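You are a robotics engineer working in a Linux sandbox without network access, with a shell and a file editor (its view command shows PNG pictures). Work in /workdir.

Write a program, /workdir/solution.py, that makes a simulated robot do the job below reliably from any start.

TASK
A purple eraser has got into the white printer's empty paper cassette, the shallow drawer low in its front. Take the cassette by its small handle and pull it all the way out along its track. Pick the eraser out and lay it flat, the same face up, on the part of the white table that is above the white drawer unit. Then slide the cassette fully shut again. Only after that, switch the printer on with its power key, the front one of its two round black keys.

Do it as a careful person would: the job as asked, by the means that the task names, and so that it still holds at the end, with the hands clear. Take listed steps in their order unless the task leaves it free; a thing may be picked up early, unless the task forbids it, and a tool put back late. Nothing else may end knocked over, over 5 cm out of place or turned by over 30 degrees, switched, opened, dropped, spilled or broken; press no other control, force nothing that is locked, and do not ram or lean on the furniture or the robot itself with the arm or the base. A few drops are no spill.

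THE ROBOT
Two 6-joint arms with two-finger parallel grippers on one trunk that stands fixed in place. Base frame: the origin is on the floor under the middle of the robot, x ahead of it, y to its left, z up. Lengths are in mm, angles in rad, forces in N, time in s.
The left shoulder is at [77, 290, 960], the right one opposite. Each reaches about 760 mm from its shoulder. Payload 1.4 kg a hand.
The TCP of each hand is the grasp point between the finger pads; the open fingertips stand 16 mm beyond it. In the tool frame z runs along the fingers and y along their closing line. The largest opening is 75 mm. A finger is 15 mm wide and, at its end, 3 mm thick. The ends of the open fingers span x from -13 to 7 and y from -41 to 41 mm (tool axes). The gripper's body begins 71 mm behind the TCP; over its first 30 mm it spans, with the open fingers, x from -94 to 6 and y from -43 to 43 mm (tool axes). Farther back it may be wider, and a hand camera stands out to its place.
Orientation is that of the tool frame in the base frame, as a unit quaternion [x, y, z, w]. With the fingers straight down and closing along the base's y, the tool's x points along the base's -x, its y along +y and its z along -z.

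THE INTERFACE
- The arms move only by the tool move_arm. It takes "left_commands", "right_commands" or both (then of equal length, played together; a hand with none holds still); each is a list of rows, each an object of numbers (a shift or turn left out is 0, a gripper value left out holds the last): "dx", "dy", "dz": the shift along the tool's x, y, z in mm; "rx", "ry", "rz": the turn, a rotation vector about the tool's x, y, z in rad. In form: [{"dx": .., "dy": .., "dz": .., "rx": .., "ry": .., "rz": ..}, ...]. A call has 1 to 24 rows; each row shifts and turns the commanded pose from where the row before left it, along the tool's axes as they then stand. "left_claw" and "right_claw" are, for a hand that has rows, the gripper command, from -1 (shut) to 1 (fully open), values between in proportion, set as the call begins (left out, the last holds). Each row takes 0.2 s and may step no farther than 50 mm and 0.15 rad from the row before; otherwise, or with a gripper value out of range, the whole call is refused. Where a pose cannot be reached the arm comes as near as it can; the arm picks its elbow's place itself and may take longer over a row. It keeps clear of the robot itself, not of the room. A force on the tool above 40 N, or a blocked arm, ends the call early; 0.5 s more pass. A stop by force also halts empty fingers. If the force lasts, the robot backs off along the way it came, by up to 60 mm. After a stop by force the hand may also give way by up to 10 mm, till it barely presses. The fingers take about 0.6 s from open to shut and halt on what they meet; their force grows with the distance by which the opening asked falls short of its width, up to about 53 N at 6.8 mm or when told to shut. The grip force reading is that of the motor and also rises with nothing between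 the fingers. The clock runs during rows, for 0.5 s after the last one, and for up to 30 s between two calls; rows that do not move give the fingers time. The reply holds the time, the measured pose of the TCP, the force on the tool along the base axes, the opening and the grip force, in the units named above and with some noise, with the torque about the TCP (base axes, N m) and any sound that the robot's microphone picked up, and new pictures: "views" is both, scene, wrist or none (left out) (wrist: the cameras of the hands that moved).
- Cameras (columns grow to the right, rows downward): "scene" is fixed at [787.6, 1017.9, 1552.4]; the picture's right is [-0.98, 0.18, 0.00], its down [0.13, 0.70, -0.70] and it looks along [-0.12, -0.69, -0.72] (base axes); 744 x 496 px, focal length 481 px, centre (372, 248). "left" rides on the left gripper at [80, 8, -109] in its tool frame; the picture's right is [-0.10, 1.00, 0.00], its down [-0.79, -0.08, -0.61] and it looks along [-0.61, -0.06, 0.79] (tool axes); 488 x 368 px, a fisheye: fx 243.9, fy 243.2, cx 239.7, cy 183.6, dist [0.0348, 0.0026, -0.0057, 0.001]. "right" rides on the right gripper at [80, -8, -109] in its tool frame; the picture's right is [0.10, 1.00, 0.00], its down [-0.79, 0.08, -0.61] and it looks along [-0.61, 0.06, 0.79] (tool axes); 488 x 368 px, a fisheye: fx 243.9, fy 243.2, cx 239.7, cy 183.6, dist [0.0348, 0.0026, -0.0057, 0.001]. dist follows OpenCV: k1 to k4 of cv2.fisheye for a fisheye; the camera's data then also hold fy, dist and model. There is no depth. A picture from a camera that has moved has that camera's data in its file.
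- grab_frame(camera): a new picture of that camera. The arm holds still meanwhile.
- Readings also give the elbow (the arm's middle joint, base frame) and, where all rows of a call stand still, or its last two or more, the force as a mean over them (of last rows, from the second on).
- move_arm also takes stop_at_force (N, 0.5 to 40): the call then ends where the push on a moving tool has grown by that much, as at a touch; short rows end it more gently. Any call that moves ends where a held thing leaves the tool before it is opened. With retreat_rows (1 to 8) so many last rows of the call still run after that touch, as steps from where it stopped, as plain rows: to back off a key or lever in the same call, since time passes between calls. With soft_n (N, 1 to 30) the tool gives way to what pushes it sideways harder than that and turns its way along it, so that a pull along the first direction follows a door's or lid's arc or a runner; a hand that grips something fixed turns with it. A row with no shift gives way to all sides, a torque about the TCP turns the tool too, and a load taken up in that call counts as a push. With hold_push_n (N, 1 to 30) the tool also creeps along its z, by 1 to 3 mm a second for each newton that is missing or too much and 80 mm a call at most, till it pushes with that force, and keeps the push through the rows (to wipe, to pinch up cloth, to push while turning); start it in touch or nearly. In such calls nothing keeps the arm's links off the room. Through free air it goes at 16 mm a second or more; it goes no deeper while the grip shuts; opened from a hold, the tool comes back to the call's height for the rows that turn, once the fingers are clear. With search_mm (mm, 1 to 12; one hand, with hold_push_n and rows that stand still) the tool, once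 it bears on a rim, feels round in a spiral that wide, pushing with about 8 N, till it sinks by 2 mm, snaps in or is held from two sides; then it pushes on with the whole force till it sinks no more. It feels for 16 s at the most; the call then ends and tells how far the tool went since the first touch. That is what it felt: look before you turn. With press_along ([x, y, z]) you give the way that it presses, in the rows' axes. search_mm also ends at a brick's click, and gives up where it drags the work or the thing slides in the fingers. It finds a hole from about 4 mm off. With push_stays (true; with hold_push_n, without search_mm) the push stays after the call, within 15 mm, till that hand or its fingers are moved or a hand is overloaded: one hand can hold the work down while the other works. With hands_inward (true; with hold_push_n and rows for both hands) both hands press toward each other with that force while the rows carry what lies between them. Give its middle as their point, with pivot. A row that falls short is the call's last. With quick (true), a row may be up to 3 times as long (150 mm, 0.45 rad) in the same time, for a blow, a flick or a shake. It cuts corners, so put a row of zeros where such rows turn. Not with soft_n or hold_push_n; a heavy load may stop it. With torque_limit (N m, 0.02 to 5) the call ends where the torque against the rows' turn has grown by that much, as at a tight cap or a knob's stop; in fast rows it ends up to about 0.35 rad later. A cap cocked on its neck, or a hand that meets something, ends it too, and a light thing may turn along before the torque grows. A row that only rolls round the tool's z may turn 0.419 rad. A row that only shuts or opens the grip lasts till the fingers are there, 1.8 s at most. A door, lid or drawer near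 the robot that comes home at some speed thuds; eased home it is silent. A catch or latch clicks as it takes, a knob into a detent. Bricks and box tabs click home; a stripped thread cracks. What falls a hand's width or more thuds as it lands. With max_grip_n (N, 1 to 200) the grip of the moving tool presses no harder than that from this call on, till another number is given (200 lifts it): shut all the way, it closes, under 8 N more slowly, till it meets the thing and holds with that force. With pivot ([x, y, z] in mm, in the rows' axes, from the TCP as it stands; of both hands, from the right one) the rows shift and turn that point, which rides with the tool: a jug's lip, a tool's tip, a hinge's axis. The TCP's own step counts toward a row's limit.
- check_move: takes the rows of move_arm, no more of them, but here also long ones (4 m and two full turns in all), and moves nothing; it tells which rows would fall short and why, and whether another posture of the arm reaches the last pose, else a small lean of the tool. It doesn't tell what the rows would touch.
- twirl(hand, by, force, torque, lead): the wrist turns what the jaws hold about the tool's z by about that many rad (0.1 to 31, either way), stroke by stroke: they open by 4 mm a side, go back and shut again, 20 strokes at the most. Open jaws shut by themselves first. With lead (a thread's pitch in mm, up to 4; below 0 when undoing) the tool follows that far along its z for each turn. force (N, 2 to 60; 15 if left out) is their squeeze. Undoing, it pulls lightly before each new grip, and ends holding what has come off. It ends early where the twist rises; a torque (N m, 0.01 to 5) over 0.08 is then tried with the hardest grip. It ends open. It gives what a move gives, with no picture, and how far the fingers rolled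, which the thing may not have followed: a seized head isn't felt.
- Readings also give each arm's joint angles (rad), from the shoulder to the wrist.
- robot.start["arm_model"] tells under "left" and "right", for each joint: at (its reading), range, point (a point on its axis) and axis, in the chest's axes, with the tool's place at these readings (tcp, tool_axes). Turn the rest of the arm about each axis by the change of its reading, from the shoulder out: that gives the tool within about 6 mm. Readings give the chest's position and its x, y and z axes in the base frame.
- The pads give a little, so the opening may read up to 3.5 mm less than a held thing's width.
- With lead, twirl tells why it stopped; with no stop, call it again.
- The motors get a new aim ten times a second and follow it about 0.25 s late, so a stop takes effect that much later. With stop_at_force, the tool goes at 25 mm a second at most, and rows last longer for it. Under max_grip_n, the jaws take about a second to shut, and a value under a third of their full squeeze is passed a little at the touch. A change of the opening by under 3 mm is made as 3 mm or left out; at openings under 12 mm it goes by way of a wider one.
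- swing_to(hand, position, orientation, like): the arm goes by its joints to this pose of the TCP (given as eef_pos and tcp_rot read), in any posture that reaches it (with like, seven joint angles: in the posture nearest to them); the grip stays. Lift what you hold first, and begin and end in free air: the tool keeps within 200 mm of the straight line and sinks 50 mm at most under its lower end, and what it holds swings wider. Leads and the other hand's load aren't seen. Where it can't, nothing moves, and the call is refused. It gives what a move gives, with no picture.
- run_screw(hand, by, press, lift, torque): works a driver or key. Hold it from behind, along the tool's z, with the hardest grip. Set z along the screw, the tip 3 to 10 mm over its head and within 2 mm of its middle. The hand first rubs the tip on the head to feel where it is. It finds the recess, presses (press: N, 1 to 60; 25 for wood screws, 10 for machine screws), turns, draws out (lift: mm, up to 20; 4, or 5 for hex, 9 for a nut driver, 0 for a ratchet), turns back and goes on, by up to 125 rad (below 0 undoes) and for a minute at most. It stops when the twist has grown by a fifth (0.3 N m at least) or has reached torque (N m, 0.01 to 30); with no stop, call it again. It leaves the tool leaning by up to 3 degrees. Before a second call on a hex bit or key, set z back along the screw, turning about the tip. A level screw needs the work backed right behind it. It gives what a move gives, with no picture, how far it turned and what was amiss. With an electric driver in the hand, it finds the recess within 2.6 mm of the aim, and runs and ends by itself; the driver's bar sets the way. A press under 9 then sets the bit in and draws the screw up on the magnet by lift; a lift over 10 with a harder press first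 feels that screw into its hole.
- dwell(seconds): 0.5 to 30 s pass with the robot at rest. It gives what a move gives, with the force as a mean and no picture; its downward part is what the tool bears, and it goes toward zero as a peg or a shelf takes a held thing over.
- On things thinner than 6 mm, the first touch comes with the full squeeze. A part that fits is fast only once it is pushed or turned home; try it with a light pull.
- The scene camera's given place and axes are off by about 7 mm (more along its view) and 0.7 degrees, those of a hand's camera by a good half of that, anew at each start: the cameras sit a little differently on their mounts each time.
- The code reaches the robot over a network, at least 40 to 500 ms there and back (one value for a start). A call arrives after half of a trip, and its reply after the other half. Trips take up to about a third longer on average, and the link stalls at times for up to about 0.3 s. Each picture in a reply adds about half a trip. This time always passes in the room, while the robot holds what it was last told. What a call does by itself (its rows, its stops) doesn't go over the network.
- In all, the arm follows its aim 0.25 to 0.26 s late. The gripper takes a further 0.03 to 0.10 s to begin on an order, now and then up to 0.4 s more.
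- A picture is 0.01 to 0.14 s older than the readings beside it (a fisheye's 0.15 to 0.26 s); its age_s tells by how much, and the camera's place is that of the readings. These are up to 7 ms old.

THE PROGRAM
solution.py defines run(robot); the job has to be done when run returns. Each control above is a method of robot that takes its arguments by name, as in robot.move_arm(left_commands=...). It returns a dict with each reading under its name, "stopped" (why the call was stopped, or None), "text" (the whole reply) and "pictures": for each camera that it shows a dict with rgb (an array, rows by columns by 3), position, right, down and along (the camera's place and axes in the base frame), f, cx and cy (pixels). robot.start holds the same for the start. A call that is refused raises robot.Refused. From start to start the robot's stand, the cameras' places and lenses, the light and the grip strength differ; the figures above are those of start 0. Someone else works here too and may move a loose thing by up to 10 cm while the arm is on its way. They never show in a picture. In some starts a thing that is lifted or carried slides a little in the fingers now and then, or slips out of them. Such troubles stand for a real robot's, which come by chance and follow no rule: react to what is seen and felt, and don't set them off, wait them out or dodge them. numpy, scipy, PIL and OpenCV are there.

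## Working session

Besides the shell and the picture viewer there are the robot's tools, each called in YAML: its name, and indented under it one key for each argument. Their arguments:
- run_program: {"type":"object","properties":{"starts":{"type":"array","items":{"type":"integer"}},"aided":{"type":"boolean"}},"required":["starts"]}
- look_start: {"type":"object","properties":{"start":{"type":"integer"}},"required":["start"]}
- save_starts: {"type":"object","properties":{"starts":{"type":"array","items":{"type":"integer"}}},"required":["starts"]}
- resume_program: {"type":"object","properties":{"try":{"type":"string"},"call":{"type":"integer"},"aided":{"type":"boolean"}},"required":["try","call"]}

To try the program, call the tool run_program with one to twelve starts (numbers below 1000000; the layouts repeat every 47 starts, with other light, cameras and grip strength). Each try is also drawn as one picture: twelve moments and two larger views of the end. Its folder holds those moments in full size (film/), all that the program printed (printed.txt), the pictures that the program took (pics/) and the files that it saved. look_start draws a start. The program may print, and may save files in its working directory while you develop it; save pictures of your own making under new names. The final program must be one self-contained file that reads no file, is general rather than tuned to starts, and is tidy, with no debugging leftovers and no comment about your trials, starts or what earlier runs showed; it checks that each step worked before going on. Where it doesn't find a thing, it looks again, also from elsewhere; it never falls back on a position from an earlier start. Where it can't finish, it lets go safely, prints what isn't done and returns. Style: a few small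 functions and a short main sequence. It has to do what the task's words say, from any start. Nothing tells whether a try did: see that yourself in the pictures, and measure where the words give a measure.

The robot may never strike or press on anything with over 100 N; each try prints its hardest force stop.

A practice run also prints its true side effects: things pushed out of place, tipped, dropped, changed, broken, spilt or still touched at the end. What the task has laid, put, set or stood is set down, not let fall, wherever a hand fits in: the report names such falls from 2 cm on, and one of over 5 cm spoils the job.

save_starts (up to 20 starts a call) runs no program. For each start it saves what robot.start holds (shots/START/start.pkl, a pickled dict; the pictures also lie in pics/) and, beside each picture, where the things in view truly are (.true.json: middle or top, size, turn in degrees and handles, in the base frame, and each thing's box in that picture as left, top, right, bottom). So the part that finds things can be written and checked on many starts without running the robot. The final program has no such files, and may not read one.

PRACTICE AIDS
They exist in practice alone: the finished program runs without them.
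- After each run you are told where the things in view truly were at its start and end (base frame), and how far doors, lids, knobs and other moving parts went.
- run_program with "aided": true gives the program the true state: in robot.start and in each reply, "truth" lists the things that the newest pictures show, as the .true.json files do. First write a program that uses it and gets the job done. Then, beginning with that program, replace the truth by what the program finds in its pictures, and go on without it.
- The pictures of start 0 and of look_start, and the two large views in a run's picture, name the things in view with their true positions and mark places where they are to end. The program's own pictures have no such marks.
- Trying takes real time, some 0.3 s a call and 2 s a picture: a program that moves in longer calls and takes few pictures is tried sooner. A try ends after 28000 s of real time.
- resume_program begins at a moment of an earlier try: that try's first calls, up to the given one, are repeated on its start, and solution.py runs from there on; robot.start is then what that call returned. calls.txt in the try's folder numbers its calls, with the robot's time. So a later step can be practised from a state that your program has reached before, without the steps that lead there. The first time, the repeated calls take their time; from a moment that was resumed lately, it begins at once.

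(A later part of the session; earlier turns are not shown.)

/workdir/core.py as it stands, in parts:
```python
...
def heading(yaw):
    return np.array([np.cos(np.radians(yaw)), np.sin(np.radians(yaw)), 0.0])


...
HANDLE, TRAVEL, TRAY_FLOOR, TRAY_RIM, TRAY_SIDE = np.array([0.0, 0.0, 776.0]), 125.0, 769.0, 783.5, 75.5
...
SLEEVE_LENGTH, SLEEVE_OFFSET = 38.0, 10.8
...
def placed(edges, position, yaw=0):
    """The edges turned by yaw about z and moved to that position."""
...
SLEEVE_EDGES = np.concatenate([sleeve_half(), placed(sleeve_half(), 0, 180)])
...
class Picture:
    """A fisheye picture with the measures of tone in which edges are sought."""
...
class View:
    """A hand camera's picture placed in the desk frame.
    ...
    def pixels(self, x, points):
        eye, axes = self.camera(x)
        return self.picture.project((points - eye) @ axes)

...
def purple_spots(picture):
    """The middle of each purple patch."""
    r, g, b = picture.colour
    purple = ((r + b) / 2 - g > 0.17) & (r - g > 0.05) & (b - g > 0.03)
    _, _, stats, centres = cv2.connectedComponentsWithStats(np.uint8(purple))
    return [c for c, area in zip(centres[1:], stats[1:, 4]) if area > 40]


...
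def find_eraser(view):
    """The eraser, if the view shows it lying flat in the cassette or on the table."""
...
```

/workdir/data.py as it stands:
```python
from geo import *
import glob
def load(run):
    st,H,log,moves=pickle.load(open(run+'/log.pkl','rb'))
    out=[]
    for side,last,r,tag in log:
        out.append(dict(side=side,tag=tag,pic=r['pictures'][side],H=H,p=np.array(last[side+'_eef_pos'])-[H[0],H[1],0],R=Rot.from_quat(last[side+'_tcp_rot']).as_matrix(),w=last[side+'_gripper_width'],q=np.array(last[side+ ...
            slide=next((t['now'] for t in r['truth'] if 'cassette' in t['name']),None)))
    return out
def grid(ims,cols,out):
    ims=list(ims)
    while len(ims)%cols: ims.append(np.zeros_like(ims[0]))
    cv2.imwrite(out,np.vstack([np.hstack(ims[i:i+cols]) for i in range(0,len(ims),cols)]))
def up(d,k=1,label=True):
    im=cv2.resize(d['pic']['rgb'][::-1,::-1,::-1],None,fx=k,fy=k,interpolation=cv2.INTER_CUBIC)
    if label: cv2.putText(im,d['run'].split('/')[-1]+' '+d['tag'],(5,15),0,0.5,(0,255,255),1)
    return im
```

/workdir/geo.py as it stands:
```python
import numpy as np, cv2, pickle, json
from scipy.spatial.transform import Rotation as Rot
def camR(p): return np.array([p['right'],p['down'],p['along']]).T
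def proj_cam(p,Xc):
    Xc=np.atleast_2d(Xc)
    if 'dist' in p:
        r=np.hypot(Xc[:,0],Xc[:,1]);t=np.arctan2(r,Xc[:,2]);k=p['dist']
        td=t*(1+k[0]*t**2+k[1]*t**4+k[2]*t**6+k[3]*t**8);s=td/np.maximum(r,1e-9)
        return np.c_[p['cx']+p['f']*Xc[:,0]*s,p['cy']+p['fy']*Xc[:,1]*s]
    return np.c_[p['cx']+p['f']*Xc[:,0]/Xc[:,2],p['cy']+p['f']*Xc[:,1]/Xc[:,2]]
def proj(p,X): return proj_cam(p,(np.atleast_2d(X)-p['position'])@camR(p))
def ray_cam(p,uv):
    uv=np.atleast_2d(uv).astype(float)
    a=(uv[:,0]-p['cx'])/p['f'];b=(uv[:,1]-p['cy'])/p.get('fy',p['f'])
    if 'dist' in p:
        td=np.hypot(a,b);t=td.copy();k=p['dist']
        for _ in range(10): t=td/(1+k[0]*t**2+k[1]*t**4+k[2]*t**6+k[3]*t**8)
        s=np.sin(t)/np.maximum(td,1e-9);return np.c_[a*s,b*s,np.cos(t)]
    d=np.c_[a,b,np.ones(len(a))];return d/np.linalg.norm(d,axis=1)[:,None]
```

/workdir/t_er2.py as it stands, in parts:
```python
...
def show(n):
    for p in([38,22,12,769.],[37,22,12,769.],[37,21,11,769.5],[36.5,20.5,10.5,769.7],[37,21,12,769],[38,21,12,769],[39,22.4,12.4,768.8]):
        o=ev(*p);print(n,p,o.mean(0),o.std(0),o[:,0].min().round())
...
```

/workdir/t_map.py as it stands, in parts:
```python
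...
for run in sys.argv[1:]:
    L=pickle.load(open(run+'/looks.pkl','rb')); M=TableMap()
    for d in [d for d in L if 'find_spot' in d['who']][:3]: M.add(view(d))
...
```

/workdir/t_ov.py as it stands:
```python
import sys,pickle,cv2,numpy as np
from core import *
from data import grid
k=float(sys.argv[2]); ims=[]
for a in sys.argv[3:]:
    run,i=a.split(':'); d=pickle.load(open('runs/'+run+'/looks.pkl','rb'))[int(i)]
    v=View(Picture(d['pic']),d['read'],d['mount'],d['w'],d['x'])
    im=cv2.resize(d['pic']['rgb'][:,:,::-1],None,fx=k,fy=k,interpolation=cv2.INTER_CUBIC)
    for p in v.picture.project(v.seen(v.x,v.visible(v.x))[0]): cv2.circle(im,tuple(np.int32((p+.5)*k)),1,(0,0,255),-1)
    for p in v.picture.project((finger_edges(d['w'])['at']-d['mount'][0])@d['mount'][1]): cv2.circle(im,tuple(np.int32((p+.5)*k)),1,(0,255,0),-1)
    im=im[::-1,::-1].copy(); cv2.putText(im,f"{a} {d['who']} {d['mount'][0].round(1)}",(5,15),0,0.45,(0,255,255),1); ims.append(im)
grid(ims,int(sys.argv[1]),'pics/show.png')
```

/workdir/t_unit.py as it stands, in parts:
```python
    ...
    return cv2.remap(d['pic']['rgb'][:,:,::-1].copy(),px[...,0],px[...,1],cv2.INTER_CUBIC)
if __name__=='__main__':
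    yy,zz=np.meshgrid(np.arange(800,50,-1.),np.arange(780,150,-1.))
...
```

```bash
cd /workdir && python3 t_ov.py 3 1.3 018_start151:13 018_start151:22 018_start151:34 018_start152:27 018_start152:32 018_start152:31; sed -n 95,128p runs/018_start151/dev.txt | cut -c1-170;  sed -n 156,190p runs/018_start151/dev.txt | cut -c1-170; sed -n 220,249p runs/018_start151/dev.txt | cut -c1-170
```

```text
142.2 r line_up<_push cmd [113.   75.5  -5.6] got [-2.6  6.   4. ] at [-38.7 -32.9 913.8] F [1. 1. 1.] w 0.0 45.6 el 0.269  
143.2 r line_up<_push cmd [116.   69.7  -5.8] got [ 1.8 -2.  -1.5] at [-36.9 -34.9 912.3] F [-0. -1.  2.] w 0.0 45.7 el 0.269  
144.2 r line_up<_push cmd [114.2  71.4  -5.5] got [ 0.5 -1.1 -1.4] at [-36.4 -36.  910.9] F [-2. -1.  2.] w 0.0 45.8 el 0.269  
146.6 r sink_to<_push cmd [ -5.5  -2.  -57.6] got [ -7.5   1.8 -55.1] at [-43.9 -34.2 855.8] F [-5. -2. -0.] w 0.0 45.4 el 0.354  
148.2 r sink_to<_push cmd [ -4.6  -1.7 -24.6] got [ -5.1  -2.3 -31.8] at [-49.  -36.5 824. ] F [ 5.  2. -2.] w 0.0 44.8 el 0.379  
149.2 r sink_to<_push cmd [-1.3 -0.5 -5.5] got [ 0.3 -0.3  0.3] at [-48.7 -36.8 824.3] F [2. 2. 1.] w 0.0 45.1 el 0.323  
150.2 r sink_to<_push cmd [-1.4 -0.5 -5.7] got [-2.1 -0.8 -4.7] at [-50.8 -37.6 819.6] F [0. 1. 2.] w 0.0 45.3 el 0.326  
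151.2 r sink_to<_push cmd [-0.7 -0.3 -3. ] got [-3.1 -1.4 -8. ] at [-53.9 -39.  811.6] F [-3.  0.  0.] w 0.0 44.6 el 0.316  
152.2 r line_up<_push cmd [114.3  68.3  -8.4] got [0.  0.  0.1] at [-53.9 -39.  811.7] F [-2. -0.  0.] w 0.0 45.5 el 0.316  
153.1 r line_up<_push cmd [114.3  68.3  -8.4] got [ 6.8 -4.8  3.2] at [-47.1 -43.8 814.9] F [-0. -1.  1.] w 0.0 45.2 el 0.265  
154.1 r line_up<_push cmd [108.6  73.1  -7.2] got [-1.   3.7  0.4] at [-48.1 -40.1 815.3] F [-2. -1.  0.] w 0.0 45.4 el 0.265  
155.1 r line_up<_push cmd [109.5  69.8  -7.2] got [4.  2.2 6.9] at [-44.1 -37.9 822.2] F [-2. -2.  2.] w 0.0 45.1 el 0.269  
156.1 r line_up<_push cmd [107.2  68.3  -6.2] got [-1.9 -0.8 -0.7] at [-46.  -38.7 821.5] F [-2. -1.  2.] w 0.0 45.1 el 0.269  
157.0 r line_up<_push cmd [108.9  69.1  -6.8] got [ 0.   0.7 -4.7] at [-46.  -38.  816.8] F [-2. -1.  2.] w 0.0 45.0 el 0.267  
158.3 r sink_to<_push cmd [ -3.4  -1.2 -13.2] got [ -7.6   0.  -18.6] at [-53.6 -38.  798.2] F [0. 1. 1.] w 0.0 45.7 el 0.244  
159.3 r sink_to<_push cmd [-0.9 -0.3 -3. ] got [-1.9  2.2 -6.5] at [-55.5 -35.8 791.7] F [ 1.  1. -0.] w 0.0 45.3 el 0.276  
160.3 r sink_to<_push cmd [-0.9 -0.3 -3. ] got [ 0.5 -2.6 -1.5] at [-55.  -38.4 790.2] F [ 1. -0. -0.] w 0.0 45.7 el 0.276  
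161.3 r sink_to<_push cmd [-0.9 -0.3 -3. ] got [-0.4  2.6  1.8] at [-55.4 -35.8 792. ] F [-5. -1.  2.] w 0.0 45.1 el 0.316  
162.3 r sink_to<_push cmd [-0.9 -0.3 -3.1] got [0.7 0.2 0.1] at [-54.7 -35.6 792.1] F [1. 2. 2.] w 0.0 45.7 el 0.314  
163.3 r sink_to<_push cmd [-0.9 -0.3 -3.2] got [0.  0.1 0. ] at [-54.7 -35.5 792.1] F [2. 2. 2.] w 0.0 45.4 el 0.318  
164.2 r sink_to<_push cmd [-0.9 -0.3 -3.2] got [ 0.1  0.  -0.1] at [-54.6 -35.5 792. ] F [1. 1. 3.] w 0.0 45.4 el 0.321  
165.2 r sink_to<_push cmd [-0.9 -0.3 -3.1] got [ 0.3 -2.4 -1.7] at [-54.3 -37.9 790.3] F [-5. -1.  4.] w 0.0 45.4 el 0.286  
166.4 r sink_to<_push cmd [-0.9 -0.3 -3. ] got [-0.5  2.1  1.1] at [-54.8 -35.8 791.4] F [-2.  0.  4.] w 0.0 45.3 el 0.314  
167.4 r sink_to<_push cmd [-0.9 -0.3 -3. ] got [1.3 0.1 0.3] at [-53.5 -35.7 791.7] F [5. 2. 4.] w 0.0 45.4 el 0.363  
168.3 r _push<_me cmd [ 95.1  62.3 -10.3] got [-0.5  0.3 -0.4] at [-54.  -35.4 791.3] F [-7. -2.  6.] w 0.0 44.7 el 0.349  
169.4 r _push<_me cmd [83.5 61.9 -9.4] got [0.8 0.2 0.1] at [-53.2 -35.2 791.4] F [-1. -0.  6.] w 0.0 45.4 el 0.3  
170.6 r _push<_me cmd [70.6 61.8 -8.8] got [ 0.  -1.6 -1.5] at [-53.2 -36.8 789.9] F [-4. -2.  6.] w 0.0 45.1 el 0.278  
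171.6 r _push<_me cmd [8. 0. 5.] got [ 0.2 -0.5 -0.3] at [-53.  -37.3 789.6] F [-2. -1.  5.] w 0.0 45.0 el 0.272  
173.9 r rise_to<_push cmd [20.4  7.5 70.5] got [11.6  7.1 48.2] at [-41.4 -30.2 837.8] F [ 7.  3. -1.] w 0.0 45.5 el 0.407  
175.3 r rise_to<_push cmd [ 4.5  1.7 22.3] got [ 3.3  0.3 20.2] at [-38.1 -29.9 858. ] F [-5. -1. -2.] w 0.0 45.4 el 0.394  
176.9 r rise_to<park cmd [ 3.7  1.4 22.1] got [ 1.9  1.2 15.1] at [-36.2 -28.7 873.1] F [-6. -2. -2.] w 0.0 44.9 el 0.459  
177.8 r rise_to<park cmd [1.  0.4 6.9] got [ 5.4  1.  20.8] at [-30.8 -27.7 893.9] F [ 6.  2. -1.] w 0.0 45.8 el 0.398  
180.2 r park<_push cmd [-298.8 -196.5   22.2] got [-291.2 -193.6   72.9] at [-322.  -221.3  966.8] F [3. 0. 2.] w 75.1 0.1 el 1.916  
182.8 l look_from<seek_eraser cmd [ 280.9 -197.3 -107.1] got [ 211.7 -287.6  -53.3] at [-122.4   98.4  906.6] F [-10.   7.  -1.] w 75.1 0.0 el 1.136  
220.1 l park<move_eraser cmd [-231.1 -104.8  -18.1] got [-225.6 -111.4   21.9] at [-333.5  388.9  961.8] F [5. 1. 2.] w 75.1 0.0 el 1.967  
223.9 r swing_out<move_eraser cmd [ 118.6  231.  -235.7] got [318.  207.1 -58.9] at [ -4.  -14.2 907.9] F [-3. -1.  4.] w 0.0 38.8 el 1.632  
225.5 r look_from<swing_out cmd [  1.1  -0.4 -60.6] got [  0.1   0.3 -60. ] at [ -3.9 -13.9 847.9] F [-7. -3.  2.] w 0.0 38.8 el 1.595  
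   LOOK 22 True 51.0 0.62 x [-669.2   82.2    9.7] [ 1.  -4.1 -0.3] 110.1 moved [-14.8   5.3   5.2] [-0.2 -1.7  0.8]
228.7 r line_up<swing_out cmd [15.4 -6.8  1.2] got [15.7 -3.   4.1] at [ -2.8 -11.4 857.4] F [-5. -1.  2.] w 0.0 38.4 el 1.487  
229.6 r line_up<swing_out cmd [ 0.5 -3.6  1.2] got [ 1.8 -4.3  0.6] at [ -1.  -15.7 858. ] F [-4. -2.  1.] w 0.0 38.8 el 1.487  
230.6 r line_up<swing_out cmd [-1.2  0.8  1.2] got [-0.2  0.3  0. ] at [ -1.2 -15.4 858. ] F [-1.  0.  0.] w 0.0 38.5 el 1.487  
231.7 r line_up<swing_out cmd [-1.   0.5  1.2] got [-0.9  1.8 -0.1] at [ -2.1 -13.6 857.9] F [1. 0. 2.] w 0.0 38.4 el 1.489  
232.6 r line_up<swing_out cmd [-0.1 -1.3  1.2] got [ 0.9 -1.9  0.2] at [ -1.2 -15.5 858.1] F [ 1.  1. -1.] w 0.0 38.3 el 1.489  
233.6 r line_up<swing_out cmd [-1.   0.6  1.2] got [-1.1 -0.8 -1. ] at [ -2.3 -16.3 857.1] F [ 3.  1. -0.] w 0.0 38.1 el 1.492  
235.2 r sink_to<swing_out cmd [ -4.8  -1.6 -26.8] got [ -4.6  -2.  -17.3] at [ -6.9 -18.3 839.8] F [-2.  0.  3.] w 0.0 38.4 el 1.499  
236.6 r sink_to<swing_out cmd [ -3.4  -1.1 -16.5] got [ -3.7  -1.6 -16.5] at [-10.6 -19.9 823.3] F [-4. -1.  3.] w 0.0 38.8 el 1.499  
237.6 r sink_to<swing_out cmd [-1.5 -0.5 -6.6] got [-1.7  0.  -6.4] at [-12.3 -19.9 816.9] F [-0.  0.  3.] w 0.0 38.3 el 1.501  
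238.6 r sink_to<swing_out cmd [-0.7 -0.2 -3. ] got [-1.1  0.  -4.3] at [-13.4 -19.9 812.6] F [-5. -2.  2.] w 0.0 38.4 el 1.503  
239.5 r line_up<swing_out cmd [1.6 1.8 0.2] got [-0.6  0.9 -2.4] at [-14.  -19.  810.2] F [-8. -4.  3.] w 0.0 38.7 el 1.499  
240.4 r line_up<swing_out cmd [1.6 0.7 0.2] got [ 0.9  0.  -1.3] at [-13.1 -19.  808.9] F [-6. -2.  3.] w 0.0 38.4 el 1.494  
241.6 r sink_to<swing_out cmd [-2.5 -0.8 -9.9] got [-1.8 -0.6 -8. ] at [-14.9 -19.6 800.9] F [-3. -1.  2.] w 0.0 38.5 el 1.494  
242.6 r sink_to<swing_out cmd [-1.4 -0.5 -5.1] got [-1.5  0.3 -6.7] at [-16.4 -19.3 794.2] F [-9. -2.  3.] w 0.0 38.6 el 1.491  
243.6 r sink_to<swing_out cmd [-0.5 -0.2 -1.8] got [-0.3  0.5 -0.5] at [-16.7 -18.8 793.7] F [-1. -1.  1.] w 0.0 38.5 el 1.492  
244.5 r sink_to<swing_out cmd [-0.4 -0.1 -1.3] got [ 0.  -0.6 -1.6] at [-16.7 -19.4 792.1] F [-2. -1.  2.] w 0.0 38.4 el 1.492  
245.9 r swing_out<move_eraser cmd [-2.7 -1.2 -7.8] got [-1.2 -1.1 -4.8] at [-17.9 -20.5 787.3] F [-6. -3.  4.] w 0.0 39.1 el 1.492  
247.3 r swing_out<move_eraser cmd [10.5 -0.1 -2.9] got [ 7.4  1.6 -5.3] at [-10.5 -18.9 782. ] F [-6. -2.  2.] w 0.0 38.7 el 1.428  
249.0 r swing_out<move_eraser cmd [15.1 -1.7  2.3] got [15.9 -2.4  2.2] at [  5.4 -21.3 784.2] F [-7. -2.  1.] w 0.0 38.4 el 1.325  
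250.4 r swing_out<move_eraser cmd [11.2  0.7  0.1] got [10.2  1.4 -0.4] at [ 15.6 -19.9 783.8] F [-4. -0.  1.] w 0.0 38.7 el 1.244  
253.4 r swing_out<move_eraser cmd [ 1.  43.4  0.6] got [ 2.1 37.7 -0.8] at [ 17.7  17.8 783. ] F [-6. -2.  2.] w 0.0 38.3 el 1.11  
254.6 r swing_out<move_eraser cmd [1.  5.7 1.3] got [ 0.2  6.1 -0.5] at [ 17.9  23.9 782.5] F [-10.  -4.   3.] w 0.0 38.3 el 1.094  
256.5 r swing_out<move_eraser cmd [-18.9 -10.7   1.9] got [-16.   -7.7  -3.3] at [  1.9  16.2 779.2] F [ 6.  2. -2.] w 0.0 38.5 el 1.262  
258.7 r swing_out<move_eraser cmd [-25.2  -4.8   5. ] got [-27.7  -7.4   0. ] at [-25.8   8.8 779.2] F [ 6.  1. -3.] w 0.0 38.8 el 1.445  
260.7 r swing_out<move_eraser cmd [-18.6   9.4   5.2] got [-18.8   9.4   2.8] at [-44.6  18.2 782. ] F [ 5.  1. -3.] w 0.0 38.2 el 1.534  
262.6 r swing_out<move_eraser cmd [-16.8  14.5   2.4] got [-17.4  14.9   3.7] at [-62.   33.1 785.7] F [ 4.  1. -3.] w 0.0 38.2 el 1.607  
264.4 r swing_out<move_eraser cmd [-11.8 -15.    9.2] got [-13.5 -12.5   9.3] at [-75.5  20.6 795. ] F [ 4.  1. -3.] w 0.0 38.5 el 1.714  
267.0 r rise_to<let_go cmd [23.1 11.  85. ] got [15.7  8.  84.5] at [-59.8  28.6 879.5] F [ 2.  1. -2.] w 0.0 38.8 el 1.728  
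270.8 r park<move_eraser cmd [-338.8  -22.7  -47.7] got [-277.4 -246.2   94. ] at [-337.2 -217.6  973.5] F [-0.  1. -1.] w 74.9 0.1 el 1.901  
273.4 l look_from<seek_eraser cmd [ 279.2 -200.9 -112.4] got [ 214.  -295.8  -54.9] at [-119.5   93.1  906.9] F [-11.   7.  -2.] w 75.1 0.1 el 1.059  
   LOOK 23 True 128.0 0.67 x [-665.4   90.7   -1.9] [-1.4  1.5 -0. ] 113.9 moved [ 1.   3.5 -5. ] [1.2 1.3 0.4]
315.2 l park<move_eraser cmd [-61.3 327.2 -19.8] got [-173.2  290.2   13.2] at [-333.5  385.   958. ] F [ 5. -1.  3.] w 75.1 0.0 el 1.986  
319.1 r swing_out<move_eraser cmd [ 126.4  243.5 -240.6] got [335.6 206.8 -62.2] at [ -1.6 -10.8 911.3] F [-5. -3.  2.] w 0.0 40.9 el 1.513  
320.7 r look_from<swing_out cmd [ -0.7   0.1 -64.1] got [ -0.4  -0.4 -64.8] at [ -2.  -11.2 846.5] F [-6. -2.  0.] w 0.0 41.8 el 1.47  
   LOOK 33 True 41.0 0.7 x [-673.    81.6   14.9] [ 0.9 -2.8 -0.1] 114.7 moved [-3.8 -0.7  5.1] [-0.1  1.3  0.2]
323.0 r line_up<swing_out cmd [2.7 1.4 1. ] got [3.8 1.6 1.9] at [ -2.  -10.5 853.3] F [-6. -2.  2.] w 0.0 40.7 el 1.468  
324.0 r line_up<swing_out cmd [-0.7 -0.1  1.1] got [1.7 0.7 3.5] at [ -0.3  -9.8 856.8] F [0. 0. 1.] w 0.0 40.9 el 1.471  
324.9 r line_up<swing_out cmd [-1.8 -0.6  1.2] got [-1.1 -0.5 -1.8] at [ -1.4 -10.3 855. ] F [1. 0. 1.] w 0.0 41.2 el 1.471  
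325.9 r line_up<swing_out cmd [-1.  -0.2  1.1] got [-1.2 -0.2 -1. ] at [ -2.6 -10.5 854. ] F [ 3.  0. -0.] w 0.0 41.2 el 1.475  
327.5 r sink_to<swing_out cmd [ -4.7  -1.6 -24.9] got [ -5.5  -1.8 -18.9] at [ -8.1 -12.3 835.1] F [-4. -2.  2.] w 0.0 41.7 el 1.484  
328.6 r sink_to<swing_out cmd [ -3.   -1.  -13.6] got [ -3.   -0.8 -12.9] at [-11.1 -13.1 822.2] F [-4. -2.  2.] w 0.0 40.9 el 1.484  
329.6 r sink_to<swing_out cmd [-1.4 -0.5 -5.9] got [-2.2 -0.7 -9.3] at [-13.3 -13.8 812.9] F [-4. -1.  2.] w 0.0 40.7 el 1.484  
330.6 r line_up<swing_out cmd [1.7 0.2 0.2] got [ 0.5  0.  -0.3] at [-12.8 -13.8 812.6] F [-4. -2.  2.] w 0.0 41.8 el 1.482  
331.7 r sink_to<swing_out cmd [ -3.1  -1.1 -12.1] got [-1.7 -0.8 -8.7] at [-14.5 -14.6 803.9] F [-3. -1.  2.] w 0.0 41.2 el 1.482  
332.7 r sink_to<swing_out cmd [-1.9 -0.6 -6.9] got [-2.2 -0.5 -8.7] at [-16.7 -15.1 795.2] F [-5. -2.  2.] w 0.0 41.2 el 1.482  
333.7 r sink_to<swing_out cmd [-0.8 -0.3 -2.8] got [-1.3 -0.1 -3.3] at [-18.  -15.2 791.9] F [-5. -2.  3.] w 0.0 41.3 el 1.48  
334.9 r swing_out<move_eraser cmd [-1.5 -1.1 -7.5] got [-2.2 -0.9 -8. ] at [-20.2 -16.1 783.9] F [-3. -2.  2.] w 0.0 41.6 el 1.48  
336.5 r swing_out<move_eraser cmd [12.7 -0.2  0.5] got [12.5  1.8  2.1] at [ -7.7 -14.3 786. ] F [-6. -2.  2.] w 0.0 40.9 el 1.408  
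338.0 r swing_out<move_eraser cmd [12.2 -2.  -1.5] got [12.  -1.2 -2.8] at [  4.3 -15.5 783.2] F [-6. -2.  2.] w 0.0 41.3 el 1.312  
339.6 r swing_out<move_eraser cmd [12.2 -0.8  1.2] got [10.9 -0.5  0.4] at [ 15.2 -16.  783.6] F [-6. -1.  2.] w 0.0 41.5 el 1.227  
341.8 r swing_out<move_eraser cmd [ 1.3 27.3  0.8] got [ 0.7  5.1 -0.3] at [ 15.9 -10.9 783.3] F [-18.  -7.   7.] w 0.0 40.5 el 1.162  
343.7 r swing_out<move_eraser cmd [ 0.6 22.2  1. ] got [ 4.2  4.3 -0.3] at [ 20.1  -6.6 783. ] F [-11.  -7.   7.] w 0.0 41.5 el 1.157  
345.9 r swing_out<move_eraser cmd [-15.4  20.2   1.2] got [-20.   53.    0.7] at [  0.1  46.4 783.7] F [ 6.  2. -2.] w 0.0 40.8 el 1.22  
348.3 r swing_out<move_eraser cmd [ -5.6 -29.    0.2] got [ -6.5 -18.7  -0.1] at [ -6.4  27.7 783.6] F [ 5.  3. -3.] w 0.0 41.7 el 1.297  
349.6 r swing_out<move_eraser cmd [-10.2  -3.6   0.7] got [-9.2 -8.6  0.4] at [-15.6  19.1 784. ] F [ 5.  2. -3.] w 0.0 40.9 el 1.353  
351.4 r swing_out<move_eraser cmd [-9.3 13.6  0.4] got [-7.3  8.1 -0.2] at [-22.9  27.2 783.8] F [ 6.  2. -2.] w 0.0 41.2 el 1.379  
353.2 r swing_out<move_eraser cmd [-11.8 -15.    9.2] got [-18.9 -11.2   0.7] at [-41.8  16.  784.5] F [ 8.  4. -4.] w 0.0 40.6 el 1.499  
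356.1 r rise_to<let_go cmd [27.2 11.9 95.5] got [19.2  8.6 95.8] at [-22.6  24.6 880.3] F [ 3.  1. -2.] w 0.0 40.3 el 1.513  
360.0 r park<move_eraser cmd [-368.7   -0.6  -45.9] got [-317.5 -240.2   99.8] at [-340.1 -215.6  980.1] F [5. 1. 2.] w 75.1 0.1 el 1.913  
362.6 l look_from<seek_eraser cmd [ 278.7 -195.9 -109.9] got [ 209.3 -287.5  -49.9] at [-124.2   97.5  908.1] F [ 4. -2.  1.] w 75.1 0.1 el 1.168  
   LOOK 34 True 105.0 0.59 x [-671.1   86.5   -1.7] [-1.5  1.6  0.5] 111.9 moved [-5.5 -3.   0.2] [-0.1  0.1  0.8]
```

View /workdir/pics/show.png

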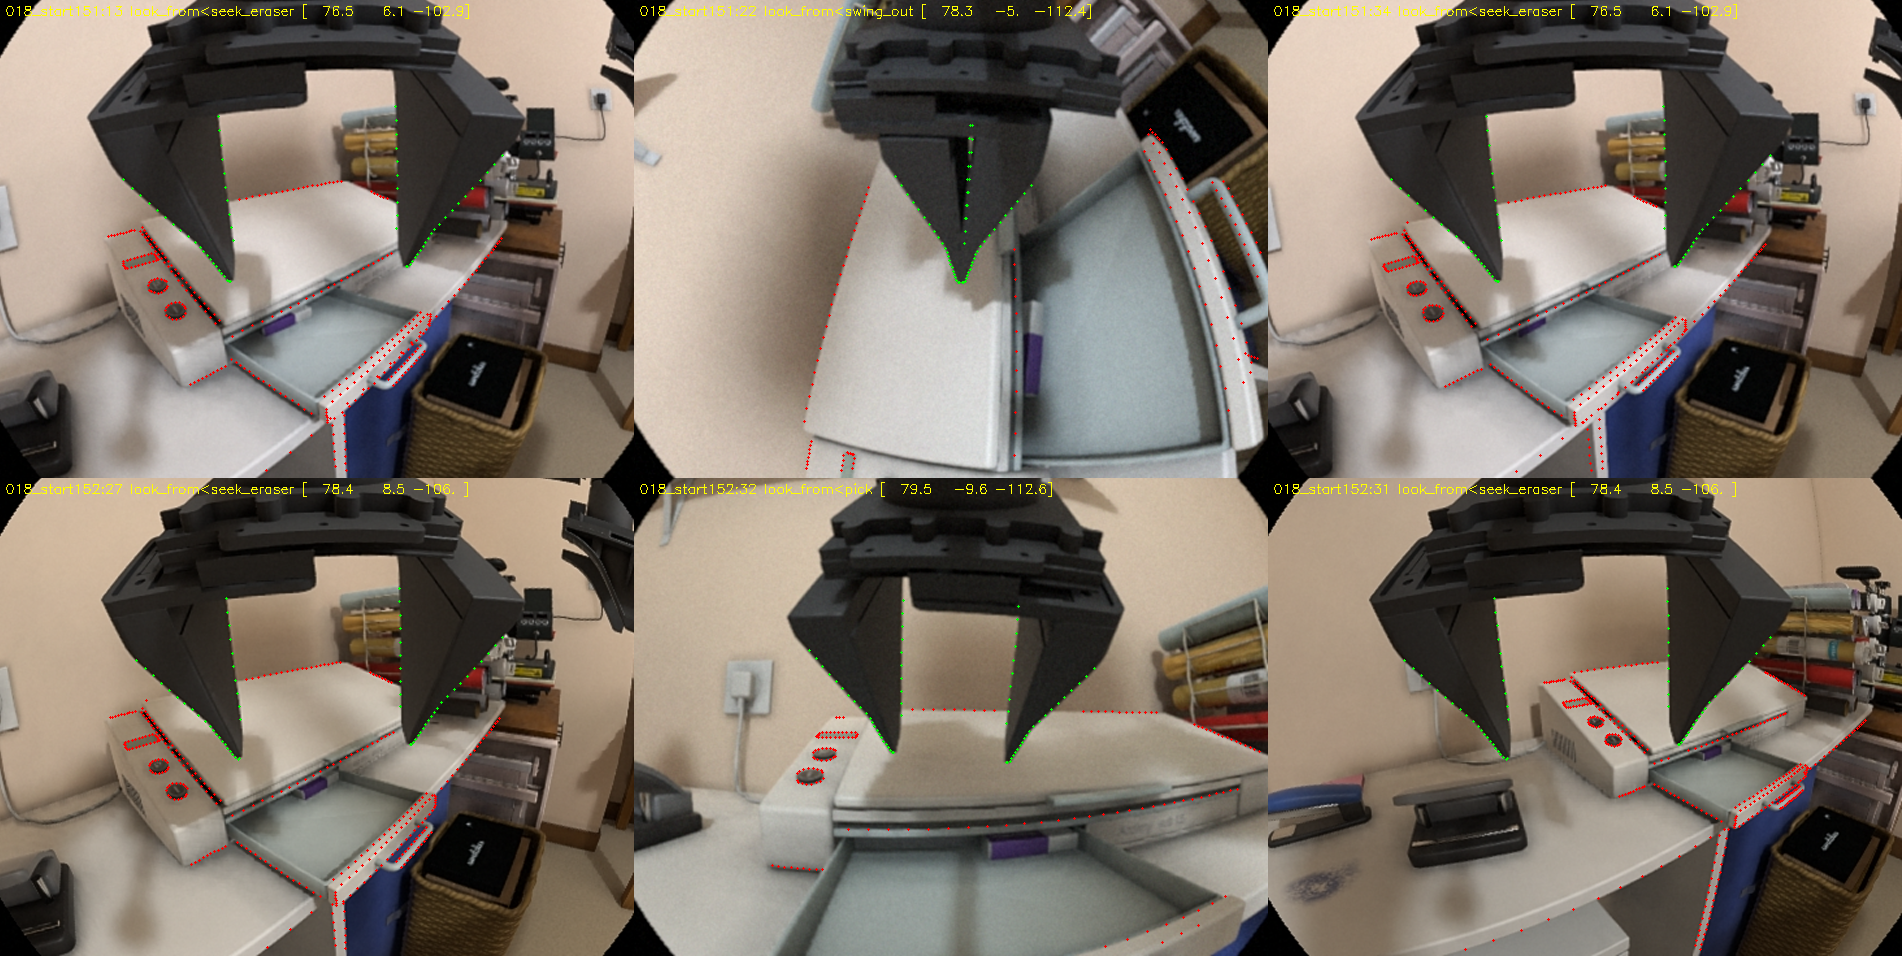

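```bash
cd /workdir && grep -n -E "LOOK|ERASER|PLAN|TROUBLE" runs/018_start151/dev.txt | head -22 | cut -c1-170; sed -n 60,95p runs/018_start151/dev.txt | cut -c1-150
```

```text
7:   LOOK 0 True 168.0 0.75 x [-669.    86.    13.2] [ 1.9 -2.5 -0.1] -0.3 moved [-669.    86.    13.2] [ 1.9 -2.5 -0.1]
10:   LOOK 1 True 130.0 0.83 x [-670.6   85.7    6. ] [-2.4  0.1  0.9] -0.3 moved [-1.6 -0.3  6. ] [-2.4  0.1  0.9]
13:   LOOK 2 True 106.0 0.74 x [-666.9   85.6    3.3] [-2.5  0.1 -0.2] -0.1 moved [ 3.7 -0.  -2.7] [-0.1  0.1 -1. ]
15:   LOOK 3 True 137.0 0.74 x [-666.7   84.8    0.2] [-2.6  0.3 -0.2] 0.1 moved [ 0.2 -0.8 -3.1] [-0.1  0.2 -0. ]
17:   LOOK 4 True 132.0 0.79 x [-666.7   86.6   -1. ] [-2.4  0.6 -0.3] -0.0 moved [ 0.   1.8 -1.3] [ 0.2  0.3 -0.1]
21:   LOOK 5 True 141.0 0.77 x [-671.5   86.3   12.3] [ 1.1 -3.1  0.1] 0.0 moved [-2.5  0.3 -1. ] [-0.8 -0.6  0.1]
23:   LOOK 6 True 112.0 0.77 x [-671.5   85.8   12. ] [ 0.9 -3.2 -0.1] -0.2 moved [-0.  -0.5 -0.2] [-0.2 -0.1 -0.1]
39:   LOOK 7 True 135.0 0.72 x [-669.6   85.7   12.5] [ 1.4 -3.1 -0.2] 124.6 moved [ 2.  -0.1  0.5] [ 0.5  0.1 -0.2]
44:   LOOK 8 True 140.0 0.69 x [-665.5   90.4   -1.7] [-1.5  1.6 -0.2] 125.6 moved [ 1.2  3.8 -0.7] [0.9 0.9 0.1]
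45:   ERASER Eraser(foot=array([  9.5,   7.1, 769. ]), yaw=np.float64(268.6909030558006))
49:   LOOK 9 True 56.0 0.71 x [-655.9   76.8    4.9] [ 1.3 -2.5 -1. ] 124.6 moved [13.7 -8.9 -7.6] [-0.1  0.6 -0.8]
83:   LOOK 10 True 128.0 0.66 x [-665.6   90.6   -1.9] [-1.4  1.6 -0.2] 115.7 moved [-0.1  0.2 -0.2] [ 0.  0. -0.]
84:   ERASER None
86:   LOOK 11 True 159.0 0.71 x [-667.6   87.1   -1. ] [-1.9  1.1 -0.6] 115.5 moved [-2.  -3.5  0.9] [-0.5 -0.5 -0.4]
87:   ERASER Eraser(foot=array([ 33.3,  26.5, 769. ]), yaw=np.float64(84.34207714677667))
91:   LOOK 12 True 68.0 0.74 x [-654.5   76.9    4.6] [ 1.2 -2.4 -1. ] 124.6 moved [ 1.4  0.1 -0.3] [-0.1  0.1  0. ]
129:   LOOK 13 True 123.0 0.65 x [-665.5   90.5   -1.9] [-1.4  1.6 -0.1] 113.4 moved [ 2.1  3.5 -0.9] [0.5 0.5 0.4]
130:   ERASER None
132:   LOOK 14 True 158.0 0.71 x [-667.5   88.1   -0.9] [-1.9  1.2 -0.3] 113.6 moved [-1.9 -2.4  0.9] [-0.4 -0.4 -0.2]
133:   ERASER None
135:   LOOK 15 True 79.0 0.72 x [-666.4   88.     2.2] [-2.8 -0.  -0.5] 124.6 moved [ 1.1 -0.1  3.2] [-0.9 -1.3 -0.2]
136:   ERASER None
96.3 r line_up<_push cmd [28.2 32.2 -0.4] got [-1.5 -0.2 -4.3] at [-17.5  20.  817.3] F [ 1. -0.  0.] w 0.0 42.2 el 0.332  
97.4 r line_up<_push cmd [28.8 31.9 -0.5] got [ 1.5 -0.3 -0.6] at [-16.   19.7 816.7] F [-4. -2.  2.] w 0.0 41.9 el 0.295  
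98.4 r line_up<_push cmd [27.1 32.1 -0.5] got [ 2.  -2.5 -0.5] at [-14.   17.2 816.2] F [-1. -2.  2.] w 0.0 42.1 el 0.278  
99.4 r line_up<_push cmd [25.1 34.5 -0.4] got [3.3 9.2 5. ] at [-10.7  26.4 821.2] F [-2. -1.  3.] w 0.0 42.3 el 0.267  
100.4 r line_up<_push cmd [22.7 26.   0.1] got [-1.9 -1.7 -0.4] at [-12.6  24.7 820.8] F [-2. -0.  4.] w 0.0 41.6 el 0.262  
101.4 r line_up<_push cmd [24.5 27.7 -0.1] got [-0.8 -0.2 -3.9] at [-13.4  24.5 816.9] F [-2. -1.  1.] w 0.0 42.1 el 0.262  
102.6 r sink_to<_push cmd [ -3.1  -1.5 -13.7] got [-11.    2.2 -25.9] at [-24.4  26.7 791. ] F [-3. -1. -0.] w 0.0 42.2 el 0.323  
103.5 r sink_to<_push cmd [-0.8 -0.4 -3. ] got [ 2.1 -0.7 -1.3] at [-22.3  26.  789.7] F [-5. -2. -0.] w 0.0 42.5 el 0.384  
104.5 r sink_to<_push cmd [-0.8 -0.4 -3. ] got [1.2 0.5 5.1] at [-21.1  26.5 794.8] F [1. 1. 0.] w 0.0 41.8 el 0.319  
105.7 r sink_to<_push cmd [-1.4 -0.7 -5.3] got [-0.8 -0.7 -4.9] at [-21.9  25.8 789.9] F [-8. -3.  2.] w 0.0 41.7 el 0.375  
106.7 r sink_to<_push cmd [-0.8 -0.4 -3. ] got [-0.4 -0.6 -0.6] at [-22.3  25.2 789.3] F [-5. -2.  1.] w 0.0 41.9 el 0.38  
107.7 r sink_to<_push cmd [-0.8 -0.4 -3. ] got [ 0.6 -0.5 -0.2] at [-21.7  24.7 789.1] F [-4. -1.  2.] w 0.0 41.8 el 0.307  
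108.7 r sink_to<_push cmd [-0.8 -0.4 -3. ] got [0.9 0.9 0.4] at [-20.8  25.6 789.5] F [1. 2. 2.] w 0.0 42.1 el 0.314  
109.6 r _push<_me cmd [24.4  7.9 -3.7] got [ 0.  -0.1 -0.3] at [-20.8  25.5 789.2] F [1. 2. 3.] w 0.0 41.6 el 0.314  
110.8 r _push<_me cmd [24.4 -6.5 -3.4] got [ 0.3 -1.4 -0.5] at [-20.5  24.1 788.7] F [-4. -0.  3.] w 0.0 42.3 el 0.304  
112.4 r _push<_me cmd [ 24.1 -19.6  -2.9] got [ 18.6 -12.5   9. ] at [ -1.9  11.6 797.7] F [-1. -2.  4.] w 0.0 42.3 el 0.265  
114.5 r _push<_me cmd [  5.6 -21.5 -11.8] got [  1.9  -9.5 -10.5] at [  0.    2.1 787.2] F [-1.  1.  4.] w 0.0 42.0 el 0.278  
115.5 r _push<_me cmd [-0.  8.  5.] got [ 0.  -0.2  0. ] at [  0.    1.9 787.2] F [-1.  1.  4.] w 0.0 41.6 el 0.276  
117.8 r rise_to<_push cmd [18.8  7.9 72.9] got [ 1.6 -9.3 25.8] at [  1.6  -7.4 813. ] F [ 0.  1. -3.] w 0.0 41.2 el 0.278  
119.6 r rise_to<_push cmd [10.4  4.3 47.1] got [ 8.1  2.3 45.1] at [  9.7  -5.1 858.1] F [ 2.  0. -2.] w 0.0 42.4 el 0.258  
121.0 r rise_to<park cmd [ 3.4  1.4 21.9] got [ 6.5  2.8 36.2] at [ 16.2  -2.3 894.3] F [-2. -1. -1.] w 0.0 42.3 el 0.278  
123.7 r park<_push cmd [-342.5 -222.3  -22.5] got [-338.4 -215.7   75.8] at [-322.2 -218.   970.1] F [ 1.  2. -1.] w 74.9 0.0 el 1.916  
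126.3 l look_from<seek_eraser cmd [ 277.2 -202.9 -105.7] got [ 208.1 -296.2  -47.9] at [-122.6   92.8  906.9] F [ 1.  1. -0.] w 75.1 0.2 el 1.124  
   LOOK 10 True 128.0 0.66 x [-665.6   90.6   -1.9] [-1.4  1.6 -0.2] 115.7 moved [-0.1  0.2 -0.2] [ 0.  0. -0.]
   ERASER None
129.4 l look_from<seek_eraser cmd [ 30.  134.3  -6. ] got [ 12.9 134.6 -16.5] at [-110.   227.1  890.1] F [10. -4.  0.] w 75.1 0.1 el 1.499  
   LOOK 11 True 159.0 0.71 x [-667.6   87.1   -1. ] [-1.9  1.1 -0.6] 115.5 moved [-2.  -3.5  0.9] [-0.5 -0.5 -0.4]
   ERASER Eraser(foot=array([ 33.3,  26.5, 769. ]), yaw=np.float64(84.34207714677667))
133.2 l park<_me cmd [-192.4  205.7   29.2] got [-221.7  162.4   69.4] at [-334.1  386.   959.9] F [ 4. -2.  2.] w 75.1 0.0 el 1.995  
135.6 r _push<_me cmd [ 373.   248.7 -157.8] got [280.5 183.7 -52.9] at [-41.7 -34.3 917.2] F [-3. -0.  2.] w 0.0 45.7 el 0.344  
136.5 r look_from<_push cmd [109.   68.1 -69.3] got [ 0.3 -1.  -4.9] at [-41.4 -35.3 912.3] F [-4. -2.  0.] w 0.0 45.3 el 0.305  
   LOOK 12 True 68.0 0.74 x [-654.5   76.9    4.6] [ 1.2 -2.4 -1. ] 124.6 moved [ 1.4  0.1 -0.3] [-0.1  0.1  0. ]
139.2 r line_up<_push cmd [116.8  72.3  -6.2] got [ 1.4 -0.7 -0.5] at [-38.5 -35.9 911.6] F [-2. -0.  2.] w 0.0 45.2 el 0.288  
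140.2 r line_up<_push cmd [115.4  72.8  -6. ] got [ 2.9 -5.  -2. ] at [-35.6 -40.9 909.6] F [-1. -1.  0.] w 0.0 45.0 el 0.269  
141.2 r line_up<_push cmd [112.6  77.4  -5.6] got [-0.5  2.   0.2] at [-36.1 -38.9 909.8] F [-0. -2. -0.] w 0.0 45.3 el 0.269  
142.2 r line_up<_push cmd [113.   75.5  -5.6] got [-2.6  6.   4. ] at [-38.7 -32.9 913.8] F [1. 1. 1.] w 0.0 45.6 el 0.269  
```

```bash
cd /workdir && cat > t_er.py <<'EOF'
import sys,pickle,cv2,numpy as np
import core
from core import *
from data import grid
np.set_printoptions(precision=1,suppress=True)
def view_of(a):
    run,i=a.split(':'); d=pickle.load(open('runs/'+run+'/looks.pkl','rb'))[int(i)]
    return View(Picture(d['pic']),d['read'],d['mount'],d['w'],d['x']),d
if __name__=='__main__':
    ims=[]; k=6; truth=np.array(eval(sys.argv[1]),float)
    for a in sys.argv[2:]:
        v,d=view_of(a)
        c=v.pixels(v.x,np.r_[truth[:2],775]).round().astype(int)
        im=cv2.resize(d['pic']['rgb'][:,:,::-1],None,fx=k,fy=k,interpolation=cv2.INTER_CUBIC)
        im=np.uint8(255*(im/255.)**0.7)
        foot=np.r_[truth[:2],TRAY_FLOOR]-SLEEVE_OFFSET*heading(truth[2])
        e=placed(SLEEVE_EDGES,foot,truth[2])
        for p in v.pixels(v.x,e['at']): cv2.circle(im,tuple(np.int32((p+.5)*k)),1,(0,255,0),-1)
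        s=purple_spots(v.picture); r=find_eraser(v)
        print(a,len(s),r)
        im=im[max(c[1]-30,0)*k:(c[1]+30)*k,max(c[0]-50,0)*k:(c[0]+50)*k]
        im=cv2.resize(im,(600,360))[::-1,::-1].copy(); cv2.putText(im,a,(5,15),0,0.45,(0,255,255),1); ims.append(im)
    grid(ims,3,'pics/show.png')
EOF
python3 t_er.py "(28,-41,270)" 018_start152:27 018_start152:28 018_start152:31 018_start152:32 018_start152:35 018_start152:51
```

```text
018_start152:27 1 None
018_start152:28 1 None
018_start152:31 1 Eraser(foot=array([ 20.9, -35.1, 769. ]), yaw=np.float64(323.3299457751906))
018_start152:32 1 None
018_start152:35 1 None
018_start152:51 1 None
```

View /workdir/pics/show.png

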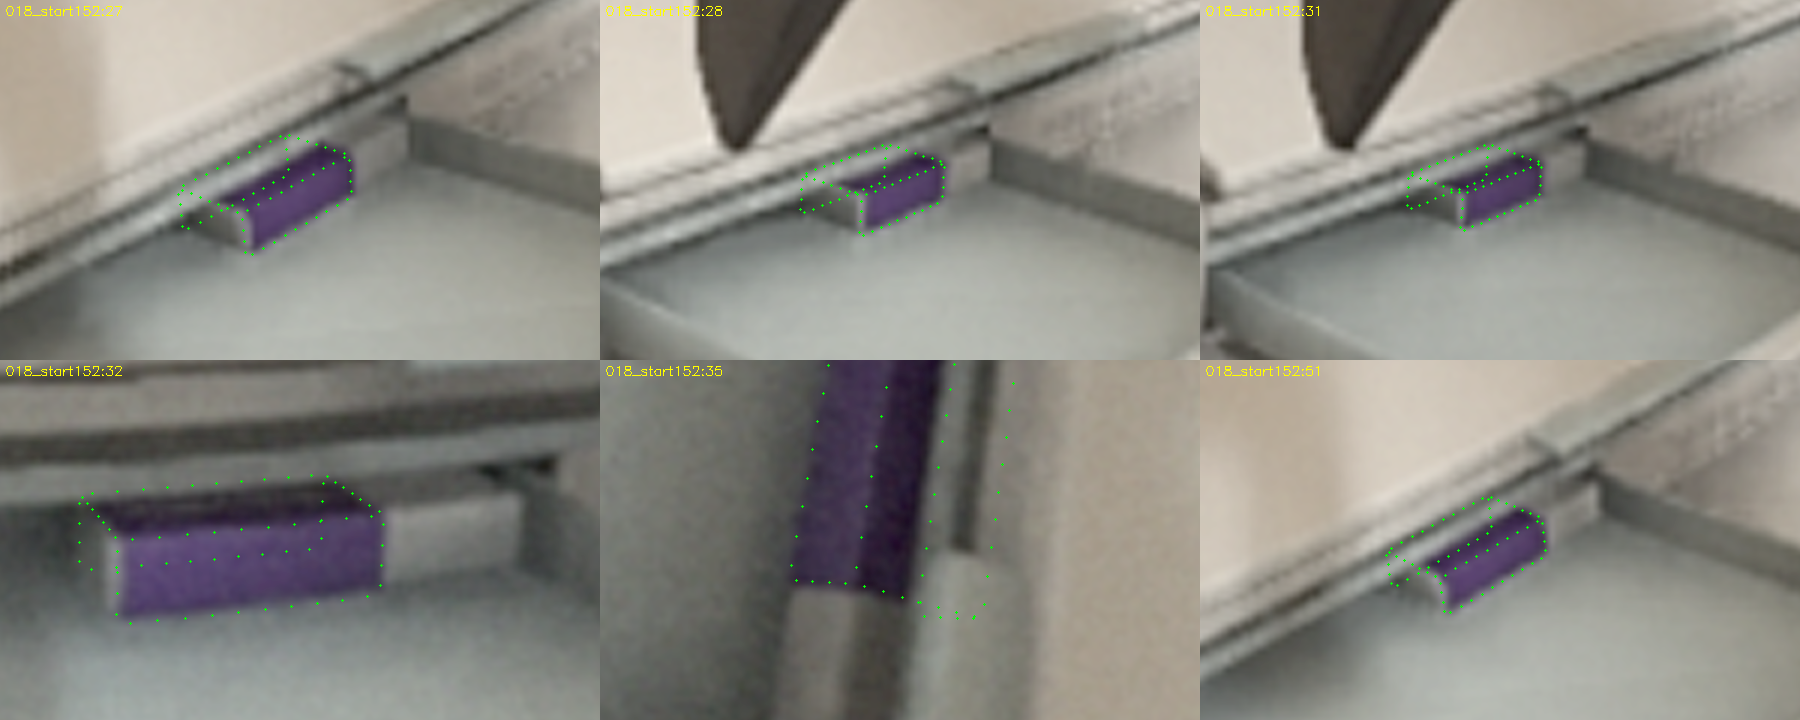

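```bash
cd /workdir && cat ed.py && cat > t_er_all.py <<'EOF'
import sys,glob,pickle,numpy as np,multiprocessing as mp,os
os.environ['OMP_NUM_THREADS']='1'
from t_er import *
def one(a):
    try:
        v,d=view_of(a); e=find_eraser(v)
    except Exception as ex:
        return a,'EXC '+repr(ex)
    return a,(None if e is None else (round(e.foot[0],1),round(e.foot[1],1),round(e.foot[2]),round(e.yaw%360)))
if __name__=='__main__':
    items=[]
    for r in sorted(glob.glob('runs/01[2-9]_*'))+sorted(glob.glob('runs/0[2-9]*')):
        if not os.path.exists(r+'/looks.pkl'): continue
        L=pickle.load(open(r+'/looks.pkl','rb'))
        items+=[f"{r[5:]}:{i}" for i,d in enumerate(L) if d['ok'] and ('seek' in d.get('who','') or 'pick' in d.get('who',''))]
    with mp.Pool(os.cpu_count()) as p: res=dict(p.map(one,items,4))
    pickle.dump(res,open(sys.argv[1],'wb'))
    print(len(res),sum(v is None for v in res.values()))
    if len(sys.argv)>2:
        old=pickle.load(open(sys.argv[2],'rb'))
        for a,v in res.items():
            o=old.get(a)
            if (o is None)!=(v is None) or (v and (isinstance(v,str) or np.abs(np.subtract(v,o)).max()>2.5)): print(a,o and tuple(map(float,o)),v if isinstance(v,str) else v and tuple(map(float,v)))
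EOF
nproc; time python3 t_er_all.py er_old.pkl
```

```text
def sub(path, old, new):
    path='src/'+path; s=open(path).read(); assert s.count(old)==1,(path,old,s.count(old)); open(path,'w').write(s.replace(old,new))
def between(path, start, end, new):
    path='src/'+path; s=open(path).read(); assert s.count(start)==1,(path,start,s.count(start)); i=s.index(start); j=s.index(end,i+1) if end else len(s); open(path,'w').write(s[:i]+new+s[j:])
2
211 63
real	0m7.871s
user	0m14.308s
sys	0m0.725s
```

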